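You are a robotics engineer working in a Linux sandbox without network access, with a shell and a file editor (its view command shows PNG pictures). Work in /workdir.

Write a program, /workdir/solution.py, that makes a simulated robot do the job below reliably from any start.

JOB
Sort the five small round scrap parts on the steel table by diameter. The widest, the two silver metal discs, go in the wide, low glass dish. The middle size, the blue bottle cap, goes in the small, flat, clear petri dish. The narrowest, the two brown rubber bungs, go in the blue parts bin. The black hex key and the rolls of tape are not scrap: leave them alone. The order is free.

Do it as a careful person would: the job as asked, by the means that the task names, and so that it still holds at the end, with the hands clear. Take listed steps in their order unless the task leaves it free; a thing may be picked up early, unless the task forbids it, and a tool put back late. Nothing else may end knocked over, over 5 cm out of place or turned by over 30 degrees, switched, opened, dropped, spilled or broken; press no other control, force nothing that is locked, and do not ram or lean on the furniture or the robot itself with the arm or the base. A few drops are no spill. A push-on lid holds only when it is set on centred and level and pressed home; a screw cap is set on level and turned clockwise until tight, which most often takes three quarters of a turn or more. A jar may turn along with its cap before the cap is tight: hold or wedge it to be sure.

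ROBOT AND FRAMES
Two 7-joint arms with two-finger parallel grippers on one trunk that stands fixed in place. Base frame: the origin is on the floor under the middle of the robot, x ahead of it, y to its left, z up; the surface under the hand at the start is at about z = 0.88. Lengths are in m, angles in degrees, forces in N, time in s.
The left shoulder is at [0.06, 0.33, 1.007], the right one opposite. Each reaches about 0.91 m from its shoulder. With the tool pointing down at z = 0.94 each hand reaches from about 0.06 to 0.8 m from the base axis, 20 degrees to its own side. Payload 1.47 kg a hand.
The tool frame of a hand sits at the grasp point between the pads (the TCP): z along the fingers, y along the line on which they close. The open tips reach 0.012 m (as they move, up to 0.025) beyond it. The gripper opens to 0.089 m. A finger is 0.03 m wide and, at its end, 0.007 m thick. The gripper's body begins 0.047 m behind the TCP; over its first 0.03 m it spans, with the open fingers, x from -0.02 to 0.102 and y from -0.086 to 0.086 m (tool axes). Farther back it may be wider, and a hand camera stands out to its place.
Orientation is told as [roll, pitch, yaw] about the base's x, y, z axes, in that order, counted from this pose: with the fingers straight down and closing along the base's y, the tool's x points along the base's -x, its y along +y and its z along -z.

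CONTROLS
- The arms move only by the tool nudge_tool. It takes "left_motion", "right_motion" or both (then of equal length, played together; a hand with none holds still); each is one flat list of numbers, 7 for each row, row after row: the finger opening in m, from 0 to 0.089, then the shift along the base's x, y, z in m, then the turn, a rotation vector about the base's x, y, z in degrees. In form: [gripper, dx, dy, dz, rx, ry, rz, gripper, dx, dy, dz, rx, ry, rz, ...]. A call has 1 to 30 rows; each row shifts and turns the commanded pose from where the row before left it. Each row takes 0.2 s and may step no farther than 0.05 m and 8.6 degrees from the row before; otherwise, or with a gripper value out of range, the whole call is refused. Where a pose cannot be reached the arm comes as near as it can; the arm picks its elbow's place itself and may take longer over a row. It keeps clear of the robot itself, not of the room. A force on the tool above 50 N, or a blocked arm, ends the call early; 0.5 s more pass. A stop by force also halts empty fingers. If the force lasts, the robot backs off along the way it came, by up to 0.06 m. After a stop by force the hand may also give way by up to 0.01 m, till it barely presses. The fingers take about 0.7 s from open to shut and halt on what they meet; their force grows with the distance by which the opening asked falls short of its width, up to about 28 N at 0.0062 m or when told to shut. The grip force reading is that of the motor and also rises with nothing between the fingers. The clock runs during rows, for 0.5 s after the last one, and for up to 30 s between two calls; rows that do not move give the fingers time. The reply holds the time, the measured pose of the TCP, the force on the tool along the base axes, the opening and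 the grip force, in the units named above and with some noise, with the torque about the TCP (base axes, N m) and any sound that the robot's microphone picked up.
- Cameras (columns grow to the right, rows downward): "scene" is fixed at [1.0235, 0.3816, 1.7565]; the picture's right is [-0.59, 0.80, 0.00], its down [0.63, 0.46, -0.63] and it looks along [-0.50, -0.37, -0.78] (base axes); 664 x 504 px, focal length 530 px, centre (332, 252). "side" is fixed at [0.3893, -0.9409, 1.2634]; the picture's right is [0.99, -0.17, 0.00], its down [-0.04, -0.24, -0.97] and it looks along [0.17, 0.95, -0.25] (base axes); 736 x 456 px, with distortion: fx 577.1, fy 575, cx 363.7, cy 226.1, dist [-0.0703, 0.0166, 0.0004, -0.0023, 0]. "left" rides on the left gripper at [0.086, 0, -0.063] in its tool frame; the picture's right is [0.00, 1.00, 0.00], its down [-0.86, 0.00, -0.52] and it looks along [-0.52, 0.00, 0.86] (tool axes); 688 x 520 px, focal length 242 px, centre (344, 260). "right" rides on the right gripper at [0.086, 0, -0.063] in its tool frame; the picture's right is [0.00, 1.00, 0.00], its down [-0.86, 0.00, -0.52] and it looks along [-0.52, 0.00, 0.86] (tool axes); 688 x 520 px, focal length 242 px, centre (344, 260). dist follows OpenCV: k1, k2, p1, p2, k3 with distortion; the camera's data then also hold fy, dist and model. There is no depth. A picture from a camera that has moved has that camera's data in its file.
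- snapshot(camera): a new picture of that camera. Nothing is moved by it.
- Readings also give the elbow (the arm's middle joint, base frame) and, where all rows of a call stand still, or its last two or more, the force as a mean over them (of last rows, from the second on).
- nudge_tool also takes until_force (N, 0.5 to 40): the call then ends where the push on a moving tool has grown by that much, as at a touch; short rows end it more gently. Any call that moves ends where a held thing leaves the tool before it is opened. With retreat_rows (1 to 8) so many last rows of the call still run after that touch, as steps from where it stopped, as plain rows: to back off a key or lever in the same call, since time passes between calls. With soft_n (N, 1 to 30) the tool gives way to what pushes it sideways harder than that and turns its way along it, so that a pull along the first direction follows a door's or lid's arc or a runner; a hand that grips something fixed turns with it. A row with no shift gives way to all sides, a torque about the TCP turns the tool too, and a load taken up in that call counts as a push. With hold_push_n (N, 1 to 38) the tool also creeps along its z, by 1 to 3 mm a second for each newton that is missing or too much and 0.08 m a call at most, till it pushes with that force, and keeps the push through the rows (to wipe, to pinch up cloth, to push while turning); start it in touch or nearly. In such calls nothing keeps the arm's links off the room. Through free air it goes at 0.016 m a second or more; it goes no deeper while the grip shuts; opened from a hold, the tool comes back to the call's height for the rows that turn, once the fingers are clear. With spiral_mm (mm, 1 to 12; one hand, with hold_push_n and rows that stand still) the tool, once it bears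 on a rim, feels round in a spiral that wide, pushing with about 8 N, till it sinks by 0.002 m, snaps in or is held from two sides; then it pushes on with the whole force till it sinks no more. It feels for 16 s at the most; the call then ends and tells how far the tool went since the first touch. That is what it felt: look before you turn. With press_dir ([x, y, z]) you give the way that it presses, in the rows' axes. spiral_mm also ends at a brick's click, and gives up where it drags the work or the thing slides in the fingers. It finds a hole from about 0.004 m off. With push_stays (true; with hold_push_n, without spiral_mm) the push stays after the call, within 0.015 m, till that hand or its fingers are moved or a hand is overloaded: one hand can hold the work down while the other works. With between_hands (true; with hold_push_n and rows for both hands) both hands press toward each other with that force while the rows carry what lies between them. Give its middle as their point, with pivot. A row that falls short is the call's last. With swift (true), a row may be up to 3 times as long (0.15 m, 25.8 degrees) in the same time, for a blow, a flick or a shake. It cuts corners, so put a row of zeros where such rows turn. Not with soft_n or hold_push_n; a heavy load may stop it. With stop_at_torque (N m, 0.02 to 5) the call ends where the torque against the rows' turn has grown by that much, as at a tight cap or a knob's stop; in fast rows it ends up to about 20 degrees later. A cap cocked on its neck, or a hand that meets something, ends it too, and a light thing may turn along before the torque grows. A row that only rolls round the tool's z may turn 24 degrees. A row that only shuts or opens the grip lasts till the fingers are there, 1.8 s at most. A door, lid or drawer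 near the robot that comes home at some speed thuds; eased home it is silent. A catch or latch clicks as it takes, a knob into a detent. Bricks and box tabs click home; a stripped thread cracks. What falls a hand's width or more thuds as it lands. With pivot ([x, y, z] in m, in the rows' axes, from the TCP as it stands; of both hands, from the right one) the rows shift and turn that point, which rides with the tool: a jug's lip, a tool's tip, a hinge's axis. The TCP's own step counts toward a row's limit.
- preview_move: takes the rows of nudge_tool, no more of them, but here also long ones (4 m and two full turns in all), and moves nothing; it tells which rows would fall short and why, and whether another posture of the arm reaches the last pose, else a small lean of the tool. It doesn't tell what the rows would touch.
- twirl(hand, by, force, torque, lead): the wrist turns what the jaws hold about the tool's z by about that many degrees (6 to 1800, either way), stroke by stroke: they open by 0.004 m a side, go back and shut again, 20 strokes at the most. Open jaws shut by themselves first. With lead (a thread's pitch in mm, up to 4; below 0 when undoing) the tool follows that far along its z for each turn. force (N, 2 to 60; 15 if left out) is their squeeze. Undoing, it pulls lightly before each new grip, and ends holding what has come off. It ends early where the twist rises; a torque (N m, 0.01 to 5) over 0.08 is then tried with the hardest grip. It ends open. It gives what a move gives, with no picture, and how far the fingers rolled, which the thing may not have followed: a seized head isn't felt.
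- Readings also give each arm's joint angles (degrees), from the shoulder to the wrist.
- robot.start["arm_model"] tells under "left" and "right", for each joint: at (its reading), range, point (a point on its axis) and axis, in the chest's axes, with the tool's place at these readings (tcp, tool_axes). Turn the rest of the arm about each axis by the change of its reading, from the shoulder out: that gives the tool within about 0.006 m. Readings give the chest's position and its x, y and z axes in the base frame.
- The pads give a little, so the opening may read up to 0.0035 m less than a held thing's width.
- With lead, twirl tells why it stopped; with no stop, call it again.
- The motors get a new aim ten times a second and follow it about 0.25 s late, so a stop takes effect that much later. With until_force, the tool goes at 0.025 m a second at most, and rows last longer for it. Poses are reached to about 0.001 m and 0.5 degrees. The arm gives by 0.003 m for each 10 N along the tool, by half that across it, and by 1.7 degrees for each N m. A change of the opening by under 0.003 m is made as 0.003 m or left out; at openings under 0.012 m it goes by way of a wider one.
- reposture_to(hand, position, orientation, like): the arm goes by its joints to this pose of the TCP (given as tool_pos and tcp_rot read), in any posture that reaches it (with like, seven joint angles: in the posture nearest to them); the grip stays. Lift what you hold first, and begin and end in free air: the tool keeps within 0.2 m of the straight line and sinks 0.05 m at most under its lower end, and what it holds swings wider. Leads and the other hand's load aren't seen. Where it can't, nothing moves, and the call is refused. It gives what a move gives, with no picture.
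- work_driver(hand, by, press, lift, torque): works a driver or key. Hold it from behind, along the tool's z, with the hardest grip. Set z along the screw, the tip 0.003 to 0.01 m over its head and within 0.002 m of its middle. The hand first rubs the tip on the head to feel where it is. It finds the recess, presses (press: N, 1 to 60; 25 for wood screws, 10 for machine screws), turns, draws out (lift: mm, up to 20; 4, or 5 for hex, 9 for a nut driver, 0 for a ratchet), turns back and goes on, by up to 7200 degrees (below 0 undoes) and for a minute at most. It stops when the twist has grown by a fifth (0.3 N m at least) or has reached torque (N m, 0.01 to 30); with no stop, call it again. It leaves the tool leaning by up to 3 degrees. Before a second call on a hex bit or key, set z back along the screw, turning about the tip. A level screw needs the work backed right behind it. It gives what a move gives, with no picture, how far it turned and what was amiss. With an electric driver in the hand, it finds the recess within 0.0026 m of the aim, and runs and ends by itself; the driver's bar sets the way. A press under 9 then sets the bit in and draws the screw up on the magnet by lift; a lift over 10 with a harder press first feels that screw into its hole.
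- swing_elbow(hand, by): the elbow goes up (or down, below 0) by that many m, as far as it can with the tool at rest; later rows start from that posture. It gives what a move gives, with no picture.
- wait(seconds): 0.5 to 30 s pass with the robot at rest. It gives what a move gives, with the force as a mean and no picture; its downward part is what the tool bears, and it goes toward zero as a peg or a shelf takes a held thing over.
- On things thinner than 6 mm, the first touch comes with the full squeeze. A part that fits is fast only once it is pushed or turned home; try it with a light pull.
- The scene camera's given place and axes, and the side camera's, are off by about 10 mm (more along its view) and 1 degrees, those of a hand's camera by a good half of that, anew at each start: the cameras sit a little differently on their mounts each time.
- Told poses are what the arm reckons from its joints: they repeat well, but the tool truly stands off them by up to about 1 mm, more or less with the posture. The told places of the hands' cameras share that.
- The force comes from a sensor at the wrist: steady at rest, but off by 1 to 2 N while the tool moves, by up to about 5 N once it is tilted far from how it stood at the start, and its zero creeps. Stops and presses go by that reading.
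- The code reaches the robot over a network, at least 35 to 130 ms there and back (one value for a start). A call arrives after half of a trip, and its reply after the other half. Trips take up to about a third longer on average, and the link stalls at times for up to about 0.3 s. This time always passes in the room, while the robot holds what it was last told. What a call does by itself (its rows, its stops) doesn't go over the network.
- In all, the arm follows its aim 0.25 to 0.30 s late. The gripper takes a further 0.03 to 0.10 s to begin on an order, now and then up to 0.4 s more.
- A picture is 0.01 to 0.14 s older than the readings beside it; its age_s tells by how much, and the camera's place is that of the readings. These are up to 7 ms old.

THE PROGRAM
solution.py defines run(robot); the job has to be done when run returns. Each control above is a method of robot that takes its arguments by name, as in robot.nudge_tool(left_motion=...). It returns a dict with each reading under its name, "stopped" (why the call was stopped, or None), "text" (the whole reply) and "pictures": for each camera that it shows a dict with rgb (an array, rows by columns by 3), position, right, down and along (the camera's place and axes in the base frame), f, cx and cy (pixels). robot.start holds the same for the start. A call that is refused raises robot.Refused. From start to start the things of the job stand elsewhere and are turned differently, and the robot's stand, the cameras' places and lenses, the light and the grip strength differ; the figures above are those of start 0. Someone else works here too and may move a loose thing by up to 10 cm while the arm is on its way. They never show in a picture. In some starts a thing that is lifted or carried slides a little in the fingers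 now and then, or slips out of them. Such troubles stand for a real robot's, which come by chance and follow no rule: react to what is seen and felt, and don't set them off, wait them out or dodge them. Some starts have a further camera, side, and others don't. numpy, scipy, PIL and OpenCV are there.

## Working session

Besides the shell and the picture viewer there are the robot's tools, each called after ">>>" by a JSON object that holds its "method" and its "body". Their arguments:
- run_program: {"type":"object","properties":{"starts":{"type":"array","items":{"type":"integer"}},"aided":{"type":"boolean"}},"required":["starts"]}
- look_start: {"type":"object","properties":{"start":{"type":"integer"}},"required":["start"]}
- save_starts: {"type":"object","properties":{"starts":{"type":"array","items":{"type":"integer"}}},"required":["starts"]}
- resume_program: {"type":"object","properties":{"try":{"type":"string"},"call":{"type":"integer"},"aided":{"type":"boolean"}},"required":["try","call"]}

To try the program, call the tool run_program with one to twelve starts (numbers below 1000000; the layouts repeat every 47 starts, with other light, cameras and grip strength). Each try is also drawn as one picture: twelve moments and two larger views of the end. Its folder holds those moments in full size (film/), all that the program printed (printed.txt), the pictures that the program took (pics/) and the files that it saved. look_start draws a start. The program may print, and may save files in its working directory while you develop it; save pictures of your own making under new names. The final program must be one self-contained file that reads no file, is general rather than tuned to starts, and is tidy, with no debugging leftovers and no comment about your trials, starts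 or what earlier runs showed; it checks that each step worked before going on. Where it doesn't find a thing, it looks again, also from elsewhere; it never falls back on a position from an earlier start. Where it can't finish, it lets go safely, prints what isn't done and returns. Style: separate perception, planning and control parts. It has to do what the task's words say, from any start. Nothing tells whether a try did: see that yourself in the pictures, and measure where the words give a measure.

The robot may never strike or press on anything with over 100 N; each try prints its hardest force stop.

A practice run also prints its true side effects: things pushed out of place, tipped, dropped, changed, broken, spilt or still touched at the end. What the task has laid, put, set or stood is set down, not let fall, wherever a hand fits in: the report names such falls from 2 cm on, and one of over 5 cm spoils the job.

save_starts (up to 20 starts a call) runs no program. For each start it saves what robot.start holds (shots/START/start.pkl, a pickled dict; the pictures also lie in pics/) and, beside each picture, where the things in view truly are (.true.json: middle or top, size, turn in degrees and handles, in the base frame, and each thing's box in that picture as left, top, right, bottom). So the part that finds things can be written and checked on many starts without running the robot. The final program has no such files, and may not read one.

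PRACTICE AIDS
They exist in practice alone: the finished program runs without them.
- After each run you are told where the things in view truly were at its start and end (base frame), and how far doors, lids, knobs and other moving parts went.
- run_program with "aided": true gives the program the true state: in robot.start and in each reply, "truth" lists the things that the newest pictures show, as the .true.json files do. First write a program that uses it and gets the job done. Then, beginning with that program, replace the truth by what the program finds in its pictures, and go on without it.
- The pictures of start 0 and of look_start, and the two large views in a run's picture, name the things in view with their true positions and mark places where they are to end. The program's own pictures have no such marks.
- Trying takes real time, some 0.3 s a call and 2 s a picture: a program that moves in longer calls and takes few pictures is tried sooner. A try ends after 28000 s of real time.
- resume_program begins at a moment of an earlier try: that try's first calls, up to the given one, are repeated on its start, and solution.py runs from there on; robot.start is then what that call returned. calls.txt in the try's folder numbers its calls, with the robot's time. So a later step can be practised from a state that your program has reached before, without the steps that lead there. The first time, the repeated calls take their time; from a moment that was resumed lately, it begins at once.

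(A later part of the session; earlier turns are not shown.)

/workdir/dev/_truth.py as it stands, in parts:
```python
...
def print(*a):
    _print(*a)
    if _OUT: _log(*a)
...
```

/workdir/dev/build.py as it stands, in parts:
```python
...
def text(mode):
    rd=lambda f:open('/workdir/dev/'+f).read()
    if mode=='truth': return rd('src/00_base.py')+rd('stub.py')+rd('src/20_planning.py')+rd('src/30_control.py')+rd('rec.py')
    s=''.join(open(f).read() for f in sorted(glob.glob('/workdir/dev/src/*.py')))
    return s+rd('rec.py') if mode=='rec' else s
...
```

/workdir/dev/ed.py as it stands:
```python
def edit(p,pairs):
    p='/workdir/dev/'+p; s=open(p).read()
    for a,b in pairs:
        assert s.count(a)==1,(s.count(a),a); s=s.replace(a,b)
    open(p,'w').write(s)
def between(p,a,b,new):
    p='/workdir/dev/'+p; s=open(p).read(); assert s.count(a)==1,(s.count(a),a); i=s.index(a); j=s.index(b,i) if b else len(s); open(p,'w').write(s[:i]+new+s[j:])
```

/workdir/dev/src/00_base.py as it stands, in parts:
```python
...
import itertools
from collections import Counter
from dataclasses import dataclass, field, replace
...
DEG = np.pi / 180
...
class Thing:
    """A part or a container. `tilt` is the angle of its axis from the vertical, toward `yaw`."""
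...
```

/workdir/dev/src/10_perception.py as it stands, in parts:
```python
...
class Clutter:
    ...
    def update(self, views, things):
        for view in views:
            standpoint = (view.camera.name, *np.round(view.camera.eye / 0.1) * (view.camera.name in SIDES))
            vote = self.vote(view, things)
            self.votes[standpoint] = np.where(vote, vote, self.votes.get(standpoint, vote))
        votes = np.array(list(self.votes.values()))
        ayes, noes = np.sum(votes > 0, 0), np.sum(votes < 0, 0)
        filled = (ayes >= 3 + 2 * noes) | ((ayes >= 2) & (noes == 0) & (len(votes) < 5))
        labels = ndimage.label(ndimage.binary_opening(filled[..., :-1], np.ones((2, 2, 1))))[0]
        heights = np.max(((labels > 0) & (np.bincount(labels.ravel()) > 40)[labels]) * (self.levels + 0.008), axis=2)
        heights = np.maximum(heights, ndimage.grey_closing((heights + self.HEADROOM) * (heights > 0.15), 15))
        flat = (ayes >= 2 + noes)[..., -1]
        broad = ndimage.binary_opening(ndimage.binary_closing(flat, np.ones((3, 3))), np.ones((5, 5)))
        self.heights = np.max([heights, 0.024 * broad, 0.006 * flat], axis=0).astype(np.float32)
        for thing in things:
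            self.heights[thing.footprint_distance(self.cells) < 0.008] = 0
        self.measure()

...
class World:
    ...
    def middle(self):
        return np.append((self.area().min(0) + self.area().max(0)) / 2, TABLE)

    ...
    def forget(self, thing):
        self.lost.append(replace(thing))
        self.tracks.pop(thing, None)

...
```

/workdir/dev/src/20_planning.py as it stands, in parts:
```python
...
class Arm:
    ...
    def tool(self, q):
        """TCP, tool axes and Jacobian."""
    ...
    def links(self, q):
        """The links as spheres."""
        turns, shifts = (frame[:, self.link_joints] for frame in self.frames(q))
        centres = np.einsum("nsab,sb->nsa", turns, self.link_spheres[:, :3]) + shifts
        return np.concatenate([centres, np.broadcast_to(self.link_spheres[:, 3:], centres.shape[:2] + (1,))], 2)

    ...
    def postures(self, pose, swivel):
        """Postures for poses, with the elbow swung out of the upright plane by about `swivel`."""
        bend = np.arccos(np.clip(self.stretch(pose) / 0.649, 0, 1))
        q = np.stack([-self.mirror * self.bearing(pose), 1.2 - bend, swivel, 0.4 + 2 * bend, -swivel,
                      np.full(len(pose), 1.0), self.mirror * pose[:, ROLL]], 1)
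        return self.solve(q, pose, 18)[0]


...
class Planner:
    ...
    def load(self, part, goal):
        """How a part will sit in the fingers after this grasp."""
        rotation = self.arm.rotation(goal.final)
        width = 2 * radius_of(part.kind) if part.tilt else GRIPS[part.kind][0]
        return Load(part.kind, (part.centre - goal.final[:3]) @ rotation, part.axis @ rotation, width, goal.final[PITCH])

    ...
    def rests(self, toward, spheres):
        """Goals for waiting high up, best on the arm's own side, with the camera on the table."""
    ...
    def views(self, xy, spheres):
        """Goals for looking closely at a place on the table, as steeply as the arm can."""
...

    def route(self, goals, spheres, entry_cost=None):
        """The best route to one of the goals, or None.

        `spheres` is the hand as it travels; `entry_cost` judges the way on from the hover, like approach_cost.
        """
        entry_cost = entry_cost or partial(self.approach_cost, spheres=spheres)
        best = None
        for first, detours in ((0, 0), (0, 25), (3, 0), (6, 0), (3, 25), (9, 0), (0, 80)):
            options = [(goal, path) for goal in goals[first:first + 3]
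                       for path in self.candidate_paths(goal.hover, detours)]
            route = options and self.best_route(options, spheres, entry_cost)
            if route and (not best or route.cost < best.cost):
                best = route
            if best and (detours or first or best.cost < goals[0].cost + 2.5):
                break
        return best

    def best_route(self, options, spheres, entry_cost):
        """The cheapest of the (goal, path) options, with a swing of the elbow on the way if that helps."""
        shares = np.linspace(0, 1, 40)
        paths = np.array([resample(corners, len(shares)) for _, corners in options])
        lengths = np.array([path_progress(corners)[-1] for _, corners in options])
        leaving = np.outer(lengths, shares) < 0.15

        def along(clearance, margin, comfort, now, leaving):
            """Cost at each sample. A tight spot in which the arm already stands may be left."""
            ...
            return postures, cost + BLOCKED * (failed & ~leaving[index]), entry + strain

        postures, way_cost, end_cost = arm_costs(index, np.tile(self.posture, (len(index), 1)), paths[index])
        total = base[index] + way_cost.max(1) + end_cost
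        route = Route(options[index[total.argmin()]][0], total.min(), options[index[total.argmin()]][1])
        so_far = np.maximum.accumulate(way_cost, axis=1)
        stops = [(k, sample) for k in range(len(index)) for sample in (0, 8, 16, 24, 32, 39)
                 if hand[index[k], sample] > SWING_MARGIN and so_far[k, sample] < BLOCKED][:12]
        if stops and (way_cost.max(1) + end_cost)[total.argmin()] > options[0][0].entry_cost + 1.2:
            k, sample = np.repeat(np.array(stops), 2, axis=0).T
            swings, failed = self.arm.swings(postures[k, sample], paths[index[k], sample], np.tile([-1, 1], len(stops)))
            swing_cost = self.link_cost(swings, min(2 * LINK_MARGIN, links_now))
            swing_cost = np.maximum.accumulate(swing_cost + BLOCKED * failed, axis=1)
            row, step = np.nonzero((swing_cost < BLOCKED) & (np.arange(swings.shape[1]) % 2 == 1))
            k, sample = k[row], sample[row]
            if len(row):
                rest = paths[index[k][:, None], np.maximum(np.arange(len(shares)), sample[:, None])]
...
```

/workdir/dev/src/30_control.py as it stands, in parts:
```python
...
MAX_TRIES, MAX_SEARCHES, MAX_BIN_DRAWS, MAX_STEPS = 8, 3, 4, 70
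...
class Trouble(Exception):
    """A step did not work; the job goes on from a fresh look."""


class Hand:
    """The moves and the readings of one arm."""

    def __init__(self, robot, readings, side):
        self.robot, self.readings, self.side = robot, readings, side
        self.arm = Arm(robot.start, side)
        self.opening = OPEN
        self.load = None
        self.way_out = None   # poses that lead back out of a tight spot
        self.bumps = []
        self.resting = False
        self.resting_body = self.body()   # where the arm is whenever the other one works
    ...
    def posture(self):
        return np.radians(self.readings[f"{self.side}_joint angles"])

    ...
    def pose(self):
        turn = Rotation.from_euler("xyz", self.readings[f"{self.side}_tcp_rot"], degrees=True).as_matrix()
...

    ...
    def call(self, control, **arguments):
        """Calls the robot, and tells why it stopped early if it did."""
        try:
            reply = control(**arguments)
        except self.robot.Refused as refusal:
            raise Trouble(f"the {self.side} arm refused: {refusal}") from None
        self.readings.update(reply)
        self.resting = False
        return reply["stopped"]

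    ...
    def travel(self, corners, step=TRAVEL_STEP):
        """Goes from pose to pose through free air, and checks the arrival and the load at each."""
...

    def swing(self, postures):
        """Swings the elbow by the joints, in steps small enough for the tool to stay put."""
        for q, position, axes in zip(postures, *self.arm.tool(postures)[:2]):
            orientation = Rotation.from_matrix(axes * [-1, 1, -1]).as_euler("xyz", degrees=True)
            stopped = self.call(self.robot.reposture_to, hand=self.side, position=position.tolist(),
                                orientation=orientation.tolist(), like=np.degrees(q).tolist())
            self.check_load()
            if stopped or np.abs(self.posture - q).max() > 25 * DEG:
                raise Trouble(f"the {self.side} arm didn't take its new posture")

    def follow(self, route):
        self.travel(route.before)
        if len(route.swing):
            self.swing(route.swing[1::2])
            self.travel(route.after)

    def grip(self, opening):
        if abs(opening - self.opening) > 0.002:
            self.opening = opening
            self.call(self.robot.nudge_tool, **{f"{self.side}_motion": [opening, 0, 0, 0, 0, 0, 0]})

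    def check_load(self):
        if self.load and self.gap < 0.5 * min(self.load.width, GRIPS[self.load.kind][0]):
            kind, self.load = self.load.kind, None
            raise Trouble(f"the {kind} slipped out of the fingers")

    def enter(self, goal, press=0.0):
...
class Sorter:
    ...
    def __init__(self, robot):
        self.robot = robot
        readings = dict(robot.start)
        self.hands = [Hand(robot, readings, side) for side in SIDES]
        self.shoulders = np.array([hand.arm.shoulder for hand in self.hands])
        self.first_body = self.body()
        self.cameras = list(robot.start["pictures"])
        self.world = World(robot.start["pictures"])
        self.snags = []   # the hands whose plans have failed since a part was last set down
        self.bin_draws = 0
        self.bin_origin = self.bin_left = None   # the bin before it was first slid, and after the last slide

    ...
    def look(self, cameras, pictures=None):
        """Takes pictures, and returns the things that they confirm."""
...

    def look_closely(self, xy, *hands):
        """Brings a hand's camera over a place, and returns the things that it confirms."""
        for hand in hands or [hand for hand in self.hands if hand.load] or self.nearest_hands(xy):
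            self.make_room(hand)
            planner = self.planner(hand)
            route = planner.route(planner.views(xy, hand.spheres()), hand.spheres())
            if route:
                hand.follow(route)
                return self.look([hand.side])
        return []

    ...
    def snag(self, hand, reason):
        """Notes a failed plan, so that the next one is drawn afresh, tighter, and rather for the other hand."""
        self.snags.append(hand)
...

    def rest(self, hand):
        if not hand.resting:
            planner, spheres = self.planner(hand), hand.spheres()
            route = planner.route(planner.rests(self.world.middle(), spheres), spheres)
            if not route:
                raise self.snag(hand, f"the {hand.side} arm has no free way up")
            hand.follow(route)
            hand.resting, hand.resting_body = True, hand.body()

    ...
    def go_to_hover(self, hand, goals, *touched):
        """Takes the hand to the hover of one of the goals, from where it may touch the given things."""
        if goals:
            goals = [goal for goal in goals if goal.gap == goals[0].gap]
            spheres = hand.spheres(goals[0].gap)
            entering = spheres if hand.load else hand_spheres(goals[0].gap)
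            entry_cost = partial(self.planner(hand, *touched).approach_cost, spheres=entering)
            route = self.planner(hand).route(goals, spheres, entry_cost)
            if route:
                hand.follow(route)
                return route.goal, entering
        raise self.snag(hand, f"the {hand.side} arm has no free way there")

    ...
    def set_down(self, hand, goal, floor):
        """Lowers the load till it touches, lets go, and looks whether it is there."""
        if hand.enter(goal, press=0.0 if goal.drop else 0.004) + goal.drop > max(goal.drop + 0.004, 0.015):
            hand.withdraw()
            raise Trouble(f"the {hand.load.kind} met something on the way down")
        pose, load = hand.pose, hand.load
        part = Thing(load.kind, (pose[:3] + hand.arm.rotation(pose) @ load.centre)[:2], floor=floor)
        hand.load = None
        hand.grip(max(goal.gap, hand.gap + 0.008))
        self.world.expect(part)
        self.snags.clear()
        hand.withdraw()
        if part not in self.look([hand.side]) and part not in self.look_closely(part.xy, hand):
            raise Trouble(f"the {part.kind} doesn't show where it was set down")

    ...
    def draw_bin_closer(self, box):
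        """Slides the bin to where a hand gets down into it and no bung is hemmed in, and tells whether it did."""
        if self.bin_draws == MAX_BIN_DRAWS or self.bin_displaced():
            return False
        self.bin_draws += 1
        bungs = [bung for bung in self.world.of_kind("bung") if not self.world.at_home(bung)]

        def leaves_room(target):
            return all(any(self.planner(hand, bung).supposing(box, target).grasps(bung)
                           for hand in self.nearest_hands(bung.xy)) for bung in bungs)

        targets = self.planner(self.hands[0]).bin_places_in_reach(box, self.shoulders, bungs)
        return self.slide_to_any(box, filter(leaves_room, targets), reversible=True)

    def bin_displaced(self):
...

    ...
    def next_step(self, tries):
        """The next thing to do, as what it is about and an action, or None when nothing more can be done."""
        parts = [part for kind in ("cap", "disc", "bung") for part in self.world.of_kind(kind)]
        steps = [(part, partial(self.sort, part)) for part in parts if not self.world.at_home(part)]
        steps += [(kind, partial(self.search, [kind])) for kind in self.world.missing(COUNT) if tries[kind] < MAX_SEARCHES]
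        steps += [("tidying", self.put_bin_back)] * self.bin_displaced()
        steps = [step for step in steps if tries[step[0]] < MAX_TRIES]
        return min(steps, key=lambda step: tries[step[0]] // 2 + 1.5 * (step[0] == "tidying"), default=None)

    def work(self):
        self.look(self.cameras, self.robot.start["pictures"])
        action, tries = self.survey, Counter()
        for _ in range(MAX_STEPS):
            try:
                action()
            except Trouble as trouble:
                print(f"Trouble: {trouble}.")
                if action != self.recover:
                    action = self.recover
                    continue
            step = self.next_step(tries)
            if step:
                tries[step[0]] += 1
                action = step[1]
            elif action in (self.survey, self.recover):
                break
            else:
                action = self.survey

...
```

View /workdir/runs/011_start17/film.png

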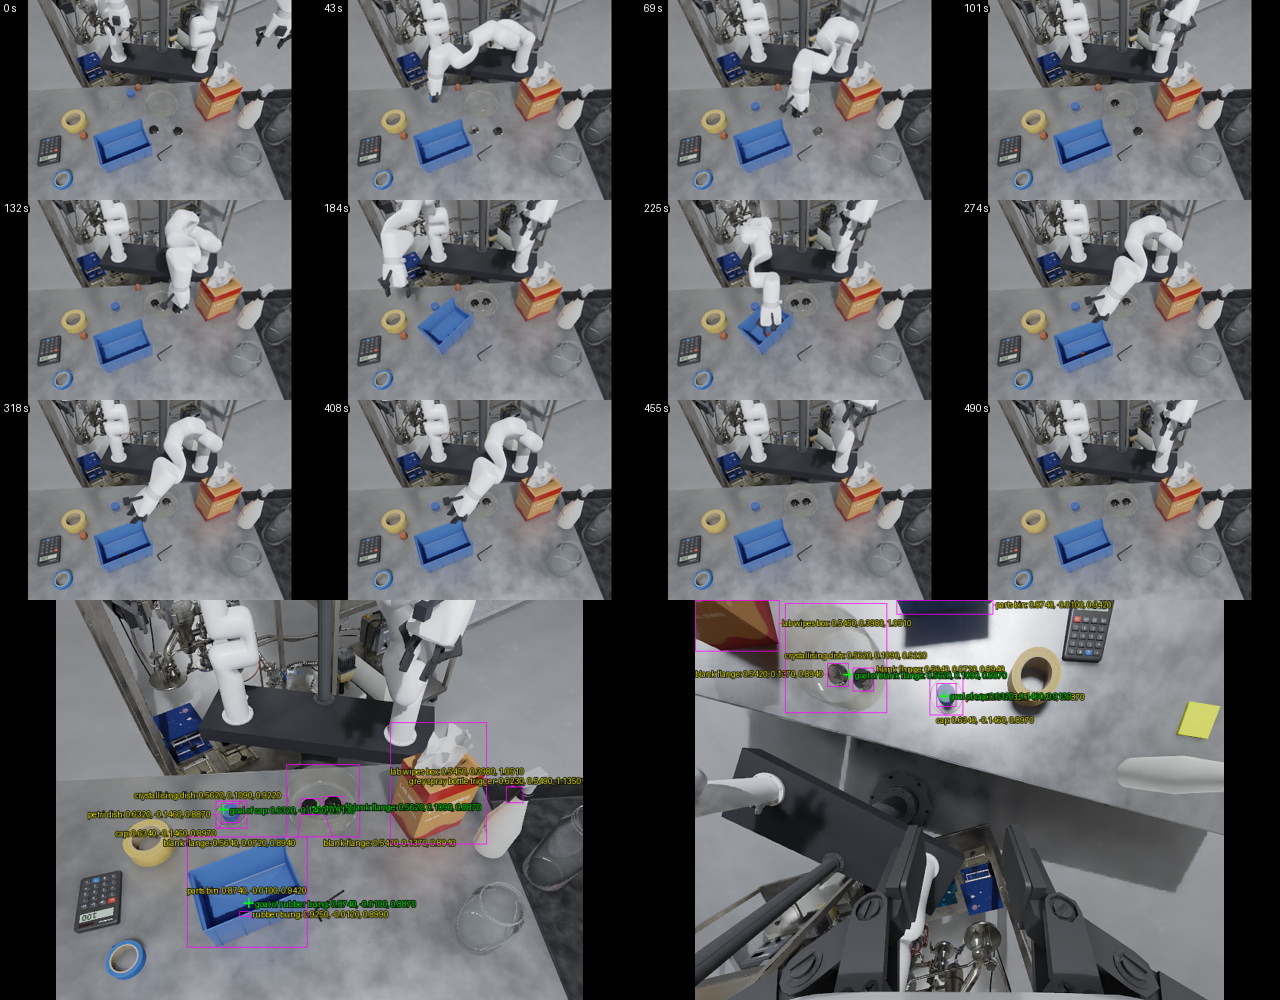

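```bash
cd /workdir/dev && cp -r src src_bak3 && cat ed.py && cat > /tmp/e1.py <<'EOF'
import sys; sys.path.insert(0,'/workdir/dev')
from ed import *
edit('src/00_base.py',[("from collections import Counter","from collections import Counter, defaultdict")])
edit('src/10_perception.py',[("ayes >= 3 + 2 * noes","ayes >= 3 + 4 * noes")])
edit('src/20_planning.py',[
("    def route(self, goals, spheres, entry_cost=None):","    def route(self, goals, spheres, entry_cost=None, may_swing=True):"),
("self.best_route(options, spheres, entry_cost)","self.best_route(options, spheres, entry_cost, may_swing)"),
("    def best_route(self, options, spheres, entry_cost):","    def best_route(self, options, spheres, entry_cost, may_swing):"),
("        if stops and (way_cost","        if may_swing and stops and (way_cost"),
])
edit('src/30_control.py',[
('''    """A step did not work; the job goes on from a fresh look."""
''','''    """A step did not work; the job goes on from a fresh look."""


class Refusal(Trouble):
    """The robot turned a call down, and nothing has moved."""


class Slip(Trouble):
    """A part has left the fingers, not far from where `part` stands."""

    def __init__(self, part):
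        super().__init__(f"the {part.kind} slipped out of the fingers")
        self.part = part
'''),
('raise Trouble(f"the {self.side} arm refused: {refusal}") from None','raise Refusal(f"the {self.side} arm refused: {refusal}") from None'),
('''            kind, self.load = self.load.kind, None
            raise Trouble(f"the {kind} slipped out of the fingers")
''','''            part, self.load = Thing(self.load.kind, self.pose[:2]), None
            raise Slip(part)
'''),
("        self.snags = []   # the hands whose plans have failed since a part was last set down","        self.snags = []   # the hands whose plans have failed over the matter in hand"),
('''            planner = self.planner(hand)
            route = planner.route(planner.views(xy, hand.spheres()), hand.spheres())
            if route:
                hand.follow(route)
                return self.look([hand.side])
''','''            if self.drive(hand, self.planner(hand).views(xy, hand.spheres()), hand.spheres()):
                return self.look([hand.side])
'''),
('''    def rest(self, hand):
        if not hand.resting:
            planner, spheres = self.planner(hand), hand.spheres()
            route = planner.route(planner.rests(self.world.middle(), spheres), spheres)
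            if not route:
                raise self.snag(hand, f"the {hand.side} arm has no free way up")
            hand.follow(route)
''','''    def drive(self, hand, goals, spheres, entry_cost=None):
        """Takes the hand to the hover of one of the goals and returns that goal, or None if there is no way."""
        for may_swing in (True, False, True, False):
            route = self.planner(hand).route(goals, spheres, entry_cost, may_swing)
            if route and hand.follow(route):
                return route.goal
            if may_swing and not route:
                break
        return None

    def rest(self, hand):
        if not hand.resting:
            if not self.drive(hand, self.planner(hand).rests(self.world.middle(), hand.spheres()), hand.spheres()):
                raise self.snag(hand, f"the {hand.side} arm has no free way up")
'''),
('''            route = self.planner(hand).route(goals, spheres, entry_cost)
            if route:
                hand.follow(route)
                return route.goal, entering
''','''            goal = self.drive(hand, goals, spheres, entry_cost)
            if goal:
                return goal, entering
'''),
("        self.snags.clear()\n",""),
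("        if self.bin_draws == MAX_BIN_DRAWS or self.bin_displaced():","        if self.bin_draws == MAX_BIN_DRAWS or len(self.snags) > MAX_TRIES // 2 or self.bin_displaced():"),
('1.5 * (step[0] == "tidying")','2.5 * (step[0] == "tidying")'),
("        action, tries = self.survey, Counter()\n","        action, tries, snags = self.survey, Counter(), defaultdict(list)\n"),
('''                print(f"Trouble: {trouble}.")
''','''                print(f"Trouble: {trouble}.")
                if isinstance(trouble, Slip):
                    self.world.forget(trouble.part)
'''),
('''                tries[step[0]] += 1
                action = step[1]
''','''                matter, action = step
                tries[matter] += 1
                self.snags = snags[matter]
'''),
])
between('src/30_control.py','    def swing(self, postures):','    def grip(self, opening):','''    def swing(self, postures):
        """Swings the elbow by the joints, in steps that leave the tool at rest, and tells whether it got there."""
        for q, position, axes in zip(postures, *self.arm.tool(postures)[:2]):
            orientation = Rotation.from_matrix(axes * [-1, 1, -1]).as_euler("xyz", degrees=True)
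            try:
                stopped = self.call(self.robot.reposture_to, hand=self.side, position=position.tolist(),
                                    orientation=orientation.tolist(), like=np.degrees(q).tolist())
            except Refusal:
                return False
            self.check_load()
            if stopped:
                self.bumps.append(self.arm.links(self.posture[None])[0])
                raise Trouble(f"the {self.side} elbow was stopped: {stopped}")
            if np.abs(self.posture - q).max() > 25 * DEG:
                return False
        return np.abs(self.posture - postures[-1]).max() < 10 * DEG

    def follow(self, route):
        """Goes along a route, and tells whether it got to the end. It halts if the elbow doesn't swing as planned."""
        self.travel(route.before)
        if len(route.swing) and not self.swing(route.swing[1::2]):
            return False
        self.travel(route.after)
        return True

''')
EOF
python /tmp/e1.py && grep -n "repos" -h ../runs/01*_start*/trace.txt | awk '{print $NF}' | sort | uniq -c | sort -rn | head -3; grep -h "repos" ../runs/01*_start*/trace.txt | grep -v "\]  $" | cut -c1-260 | head
```

```text
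def edit(p,pairs):
    p='/workdir/dev/'+p; s=open(p).read()
    for a,b in pairs:
        assert s.count(a)==1,(s.count(a),a); s=s.replace(a,b)
    open(p,'w').write(s)
def between(p,a,b,new):
    p='/workdir/dev/'+p; s=open(p).read(); assert s.count(a)==1,(s.count(a),a); i=s.index(a); j=s.index(b,i) if b else len(s); open(p,'w').write(s[:i]+new+s[j:])
     24 0.2]
     21 0.4]
     20 0.0]
```

```bash
cd /workdir && sed -n '/^Trouble: the disc slipped/,/^set_down/p' runs/011_start29/trace.txt | cut -c1-200 | head -50; echo ======; grep -B14 -A14 "doesn't show" runs/011_start30/trace.txt | cut -c1-220
```

```text
Trouble: the disc slipped out of the fingers.
recover cpu 16
  #36 nudge l n1 g0.047 t76 [0.6506, 0.2254, 0.9838] [57, 51, -79, 77, 50, 89, -54] gap 0.0473 F [0.0, 0.3, -0.1]  
  #37 snap left pic 12
  seen bung(0.572,-0.545) bung(0.555,-0.244) bin(0.764,-0.116,213,0) *dish(0.491,0.109) petri(0.505,-0.162) *disc(0.738,0.126) cap(0.504,-0.164) *disc(0.653,0.229)
survey cpu 17
  #38 nudge l n2 g0.047 t78 [0.6503, 0.2255, 1.0437] [52, 48, -78, 67, 46, 97, -51] gap 0.0473 F [-0.3, 0.1, -0.9]  
  #39 nudge l n10 g0.047 t81 [0.5085, 0.2907, 1.3503] [92, 21, -130, 72, 53, 105, -58] gap 0.0473 F [-0.6, 0.6, 0.0]  
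  #40 snap scene pic 13
  #41 snap right pic 14
  #42 snap left pic 15
  #43 snap side pic 16
  seen *bung(0.572,-0.544) *bung(0.554,-0.244) *bin(0.764,-0.116,213,0) *dish(0.491,0.109) *petri(0.505,-0.163) *disc(0.738,0.126) *cap(0.504,-0.164) *disc(0.653,0.229)
sort disc(0.738,0.126) cpu 20
search  cpu 20
best_transfer disc(0.738,0.126) dish(0.491,0.109) cpu 20
  -> ('left', np.float64(1.2), 0, 7)
take left disc(0.738,0.126) 0.121 cpu 21
  #44 nudge l n14 g0.047 t89 [0.7332, 0.1297, 0.9854] [35, 61, -64, 38, 56, 94, -38] gap 0.0473 F [0.1, 0.5, 0.7]  
  #45 nudge l n1 g0.050 t90 [0.7335, 0.13, 0.9844] [35, 61, -64, 38, 56, 94, -38] gap 0.05 F [-0.4, 0.2, 0.0]  
  #46 snap left pic 17
  seen bung(0.572,-0.544) bung(0.554,-0.244) bin(0.764,-0.116,213,0) dish(0.491,0.109) petri(0.505,-0.163) *disc(0.738,0.126) cap(0.504,-0.164) disc(0.653,0.229)
enter goal c0.4 d0 [0.737 0.127 0.915] [-23.   6.   0.] cpu 22
  #47 nudge l n7 g0.050 F t94 [0.7366, 0.128, 0.9142] [42, 64, -66, 51, 60, 85, -43] gap 0.05 F [-0.4, 0.3, 0.2]  
  #48 nudge l n1 g0.000 t96 [0.7368, 0.1279, 0.9153] [42, 64, -66, 51, 60, 85, -43] gap 0.0235 F [-0.1, 0.4, 0.0]  
  #49 nudge l n1 g0.000 t96 [0.737, 0.1261, 0.9288] [40, 64, -66, 48, 59, 87, -42] gap 0.0235 F [-0.4, 0.2, -1.3]  
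  #50 nudge l n4 g0.000 t98 [0.7338, 0.1313, 0.9853] [35, 61, -64, 38, 57, 94, -38] gap 0.0235 F [-0.7, 0.1, -1.3]  
search  cpu 22
  #51 nudge l n2 g0.000 t100 [0.7044, 0.1401, 1.03] [42, 55, -71, 48, 56, 96, -42] gap 0.0235 F [-0.3, 0.3, -2.1]  
  #52 nudge l n7 g0.000 t102 [0.4962, 0.0711, 1.0306] [107, 34, -98, 105, 43, 80, -80] gap 0.0235 F [0.1, 0.1, -1.1]  
  #53 snap left pic 18
  seen bung(0.572,-0.544) bung(0.554,-0.244) bin(0.764,-0.116,213,0) *dish(0.490,0.109) petri(0.505,-0.163) cap(0.504,-0.164) *disc(0.653,0.230)
set_down left goal c0.2 d0 [0.496 0.07  0.921] [-49.  10.   0.] 0.884 cpu 23
======
  #113 snap right pic 28
  seen petri(0.486,-0.288) dish(0.438,0.139) *bin(0.828,-0.074,255,0) cap(0.486,-0.290) disc(0.440,0.178) disc(0.451,0.109) *bung(0.847,-0.063)
set_down right goal c8.0 d15 [ 0.817 -0.104  0.929] [-123.    2.   35.] 0.884 cpu 37
enter goal c8.0 d15 [ 0.817 -0.104  0.929] [-123.    2.   35.] cpu 37
  #114 nudge r n14 g0.000 F t225 [0.8167, -0.1042, 0.9279] [32, 54, -20, 57, -9, 45, 135] gap 0.0356 F [0.5, -0.1, -0.9]  
  #115 nudge r n1 g0.051 t226 [0.8167, -0.1041, 0.9285] [32, 54, -20, 57, -9, 45, 135] gap 0.0508 F [0.5, 0.0, -0.5]  
  #116 nudge r n2 g0.051 t227 [0.8169, -0.1041, 0.9443] [32, 53, -20, 56, -9, 47, 134] gap 0.0508 F [0.7, -0.3, -0.9]  
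  #117 nudge r n11 g0.051 t230 [0.7442, -0.0777, 1.0783] [41, 36, -23, 63, -12, 58, 135] gap 0.0508 F [0.5, 0.0, -0.9]  
  #118 snap right pic 29
  seen petri(0.486,-0.288) dish(0.438,0.139) *bin(0.828,-0.074,255,0) cap(0.486,-0.290) disc(0.440,0.178) disc(0.451,0.109) *bung(0.847,-0.063) bung(0.824,-0.107)
look_closely [ 0.824 -0.107] right cpu 38
  #119 nudge r n19 g0.051 t235 [0.7076, -0.1395, 1.0871] [13, 17, 4, 88, -2, 46, 1] gap 0.0508 F [0.6, 0.4, -0.7]  
  #120 snap right pic 30
  seen petri(0.486,-0.288) dish(0.438,0.139) *bin(0.827,-0.074,255,0) cap(0.486,-0.290) *disc(0.440,0.178) *disc(0.450,0.109) *bung(0.848,-0.063) bung(0.824,-0.107)
Trouble: the bung doesn't show where it was set down.
recover cpu 39
  #121 snap right pic 31
  seen petri(0.486,-0.288) dish(0.438,0.139) *bin(0.827,-0.074,255,0) cap(0.486,-0.290) *disc(0.440,0.178) disc(0.450,0.109) *bung(0.848,-0.063) bung(0.824,-0.107)
survey cpu 39
  #122 nudge r n12 g0.051 t240 [0.4486, -0.2962, 1.3503] [4, -10, -4, 66, 9, 106, -24] gap 0.0508 F [0.7, 0.4, -0.4]  
  #123 snap scene pic 32
  #124 snap right pic 33
  #125 snap left pic 34
  #126 snap side pic 35
  seen *petri(0.486,-0.287) *dish(0.438,0.139) *bin(0.827,-0.074,255,0) *cap(0.486,-0.290) *disc(0.440,0.178) *disc(0.451,0.109) *bung(0.848,-0.062) bung(0.824,-0.107)
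All five parts are sorted.
calls 126 t 240 cpu 42 take 6 look_closely 1 recover 2 swing 3
```

```bash
cd /workdir && grep -n "Trouble" runs/011_start29/trace.txt; grep -B16 -A8 "closed to 0" runs/011_start29/trace.txt | cut -c1-200; cat dev/fk.sh; cat dev/stub.py
```

```text
59:Trouble: the disc slipped out of the fingers.
114:Trouble: the fingers closed to 0 mm on the disc.
  #59 snap left pic 19
  seen bung(0.572,-0.544) bung(0.554,-0.244) bin(0.764,-0.116,213,0) *dish(0.490,0.109) petri(0.505,-0.163) cap(0.504,-0.164) *disc(0.653,0.230) *disc(0.496,0.066)
sort disc(0.653,0.230) cpu 23
search  cpu 23
best_transfer disc(0.653,0.230) dish(0.490,0.109) cpu 23
  -> ('left', np.float64(0.9), 0, 0)
take left disc(0.653,0.230) 0.0 cpu 23
  #60 nudge l n7 g0.040 t117 [0.6529, 0.2295, 1.031] [52, 47, -76, 69, 46, 95, -52] gap 0.0394 F [-0.6, -0.1, 0.2]  
  #61 nudge l n2 g0.040 t118 [0.6526, 0.2303, 0.9827] [56, 50, -77, 77, 48, 88, -55] gap 0.0394 F [-0.1, 0.0, 0.4]  
  #62 nudge l n1 g0.050 t119 [0.6526, 0.2305, 0.9826] [56, 50, -77, 77, 48, 88, -55] gap 0.0496 F [-0.1, 0.1, 0.0]  
  #63 snap left pic 20
  seen bung(0.572,-0.544) bung(0.554,-0.244) bin(0.764,-0.116,213,0) *dish(0.489,0.109) petri(0.505,-0.163) cap(0.504,-0.164) *disc(0.653,0.229) *disc(0.497,0.066)
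enter goal c0.8 d0 [0.653 0.229 0.913] [-29.   0.   0.] cpu 25
  #64 nudge l n7 g0.050 F t124 [0.6532, 0.2286, 0.9134] [57, 54, -74, 84, 52, 81, -57] gap 0.0496 F [-0.2, 0.2, 0.1]  
  #65 nudge l n1 g0.000 t125 [0.6532, 0.2287, 0.9137] [57, 54, -74, 84, 52, 81, -57] gap 0.0 F [-0.2, 0.2, 0.2]  
  #66 nudge l n1 g0.050 t126 [0.6532, 0.2287, 0.9137] [57, 54, -74, 84, 52, 81, -57] gap 0.0496 F [-0.2, 0.2, 0.2]  
Trouble: the fingers closed to 0 mm on the disc.
recover cpu 25
  #67 nudge l n1 g0.050 t127 [0.6529, 0.2287, 0.9275] [57, 52, -74, 84, 51, 82, -57] gap 0.0496 F [-0.3, 0.1, 0.1]  
  #68 nudge l n4 g0.050 t129 [0.6536, 0.231, 0.9842] [55, 50, -77, 77, 48, 88, -55] gap 0.0496 F [0.1, -0.3, 0.0]  
  #69 snap left pic 21
  seen bung(0.572,-0.544) bung(0.554,-0.244) bin(0.764,-0.116,213,0) *dish(0.489,0.109) petri(0.505,-0.163) cap(0.504,-0.164) *disc(0.497,0.066) *disc(0.585,0.232)
survey cpu 25
  #70 nudge l n2 g0.050 t131 [0.653, 0.2305, 1.0436] [50, 47, -76, 66, 45, 96, -51] gap 0.0496 F [-0.1, 0.0, -0.3]  
  #71 nudge l n10 g0.050 t133 [0.5085, 0.2905, 1.3501] [94, 20, -130, 72, 52, 104, -57] gap 0.0496 F [-0.8, 0.2, 0.1]  
export OMP_NUM_THREADS=1 OPENBLAS_NUM_THREADS=1; cd /workdir/dev
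(python fake.py q $(seq 0 2 34) > /tmp/f0 2>&1 & sleep 3; python fake.py q $(seq 1 2 33) > /tmp/f1 2>&1; wait); cat /tmp/f0 /tmp/f1 | sort -n

def ramp(value, low, high): return np.clip((value - low) / (high - low), 0, 1)
KIND={'blank flange':'disc','crystallising dish':'dish','cap':'cap','petri dish':'petri','rubber bung':'bung','parts bin':'bin'}
TRUTH=[]
class TrueClutter:
    def __init__(s,truth):
        cap=[t for t in truth if t['name']=='cap'][0]; y=cap['yaw']; R=rotation_z(np.radians(y))[:2,:2]; o=np.array(cap['centre'][:2])
        s.box=Thing('bin',o+R@[-.327,.357],np.radians(y-11)); s.cyl=[(o+R@[.345,.004],.062,.05),(o+R@[-.41,.52],.06,.31)]; s.o,s.R=o,R
    def shrink(s,c): pass
    def distance(s,P):
        d=box_distance(s.box.local(P),(0,0,0),(.08,.07,.35))
        for c,r,h in s.cyl:
            d=np.minimum(d,box_distance(np.c_[np.linalg.norm(P[:,:2]-c,axis=1),P[:,2]-.88],(0,0),(r,h)))
        return d
Clutter=None
class World:
    def __init__(s,p): s.things=[]; s.clutter=None; s.held=[]; s.spots=[]
    def observe(s,pictures,body,held):
        s.held=held; out=[]
        if s.clutter is None: s.clutter=TrueClutter(TRUTH)
        for t in TRUTH:
            if t['name'] not in KIND: continue
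            k=KIND[t['name']]; xy=np.array(t['centre'][:2])
            if not .85<t['centre'][2]-t['size'][2]/2<.9: continue
            c=sorted([x for x in s.of_kind(k) if x not in out],key=lambda x:np.linalg.norm(x.xy-xy))
            if c and np.linalg.norm(c[0].xy-xy)<.02: x=c[0]
            elif s.missing([k]): x=Thing(k,xy); s.things.append(x)
            else:
                others=[np.array(u['centre'][:2]) for u in TRUTH if u['name']==t['name'] and u is not t]
                c=[x for x in c if all(np.linalg.norm(x.xy-o)>.02 for o in others)]
                if not c: continue
                x=c[0]; print('   MOVED',k,x.xy,xy)
            x.xy=xy; x.yaw=np.radians(t['yaw']) if k=='bin' else 0.; out.append(x)
            if t['tilt']>20 and k in HOME: print('   TILTED',t); x.tilt=min(REST_TILTS[k],key=lambda a:abs(a-np.radians(t['tilt']))); x.yaw=np.radians(t['yaw'])
        if not s.spots: s.spots=[t.xy.copy() for t in s.things]
        return out
    def of_kind(s,k): return [t for t in s.things if t.kind==k]
    def missing(s,kinds): return [k for k in kinds if len(s.of_kind(k))+s.held.count(k)<COUNT[k]]
    def places_to_search(s,kinds): return s.spots
    def middle(s): return np.array([*np.mean(s.spots,0),TABLE])
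    def area(s): return (np.array(s.spots)[:,None]+.02*np.array([(1,0),(0,1),(-1,0),(0,-1)])).reshape(-1,2)
    def forget(s,t): s.things.remove(t)
    dismiss=forget
    def expect(s,t): s.things.append(t); s.held=[]
    def at_home(s,p): return any(c.inset(p.xy)>0 for c in s.of_kind(HOME[p.kind]))
    def expect_moved(s,box,shift,turn):
        for t in s.things:
            if t is not box and box.inset(t.xy)>0: t.xy=box.xy+shift+rotation_z(turn)[:2,:2]@(t.xy-box.xy)
        box.xy=box.xy+shift; box.yaw+=turn
```

```bash
cd /workdir/dev && sed -i 's/    def forget(s,t): s.things.remove(t)/    def forget(s,t): s.things=[x for x in s.things if x is not t]/' stub.py && cat build.py && OMP_NUM_THREADS=1 timeout 300 python fake.py q 17 28 && python build.py rec && python -c "import ast;ast.parse(open('/workdir/solution.py').read())"
```

```text
import sys,glob
def text(mode):
    rd=lambda f:open('/workdir/dev/'+f).read()
    if mode=='truth': return rd('src/00_base.py')+rd('stub.py')+rd('src/20_planning.py')+rd('src/30_control.py')+rd('rec.py')
    s=''.join(open(f).read() for f in sorted(glob.glob('/workdir/dev/src/*.py')))
    return s+rd('rec.py') if mode=='rec' else s
if __name__=='__main__': open('/workdir/solution.py','w').write(text(sys.argv[1]))
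17 cpu 25 t 158 clut 0.011 post 0.153 rack -0.004 bottle 0.283 falls [-3, -2, -3, -4, 3, 15, -3] bin 0.001 sw 3 sl 2 ha 0
28 cpu 19 t 122 clut 0.029 post 0.128 rack 0.042 bottle 0.208 falls [-3, -1, 1, 16, 16] bin 0.000 sw 1 sl 0 ha 0
```

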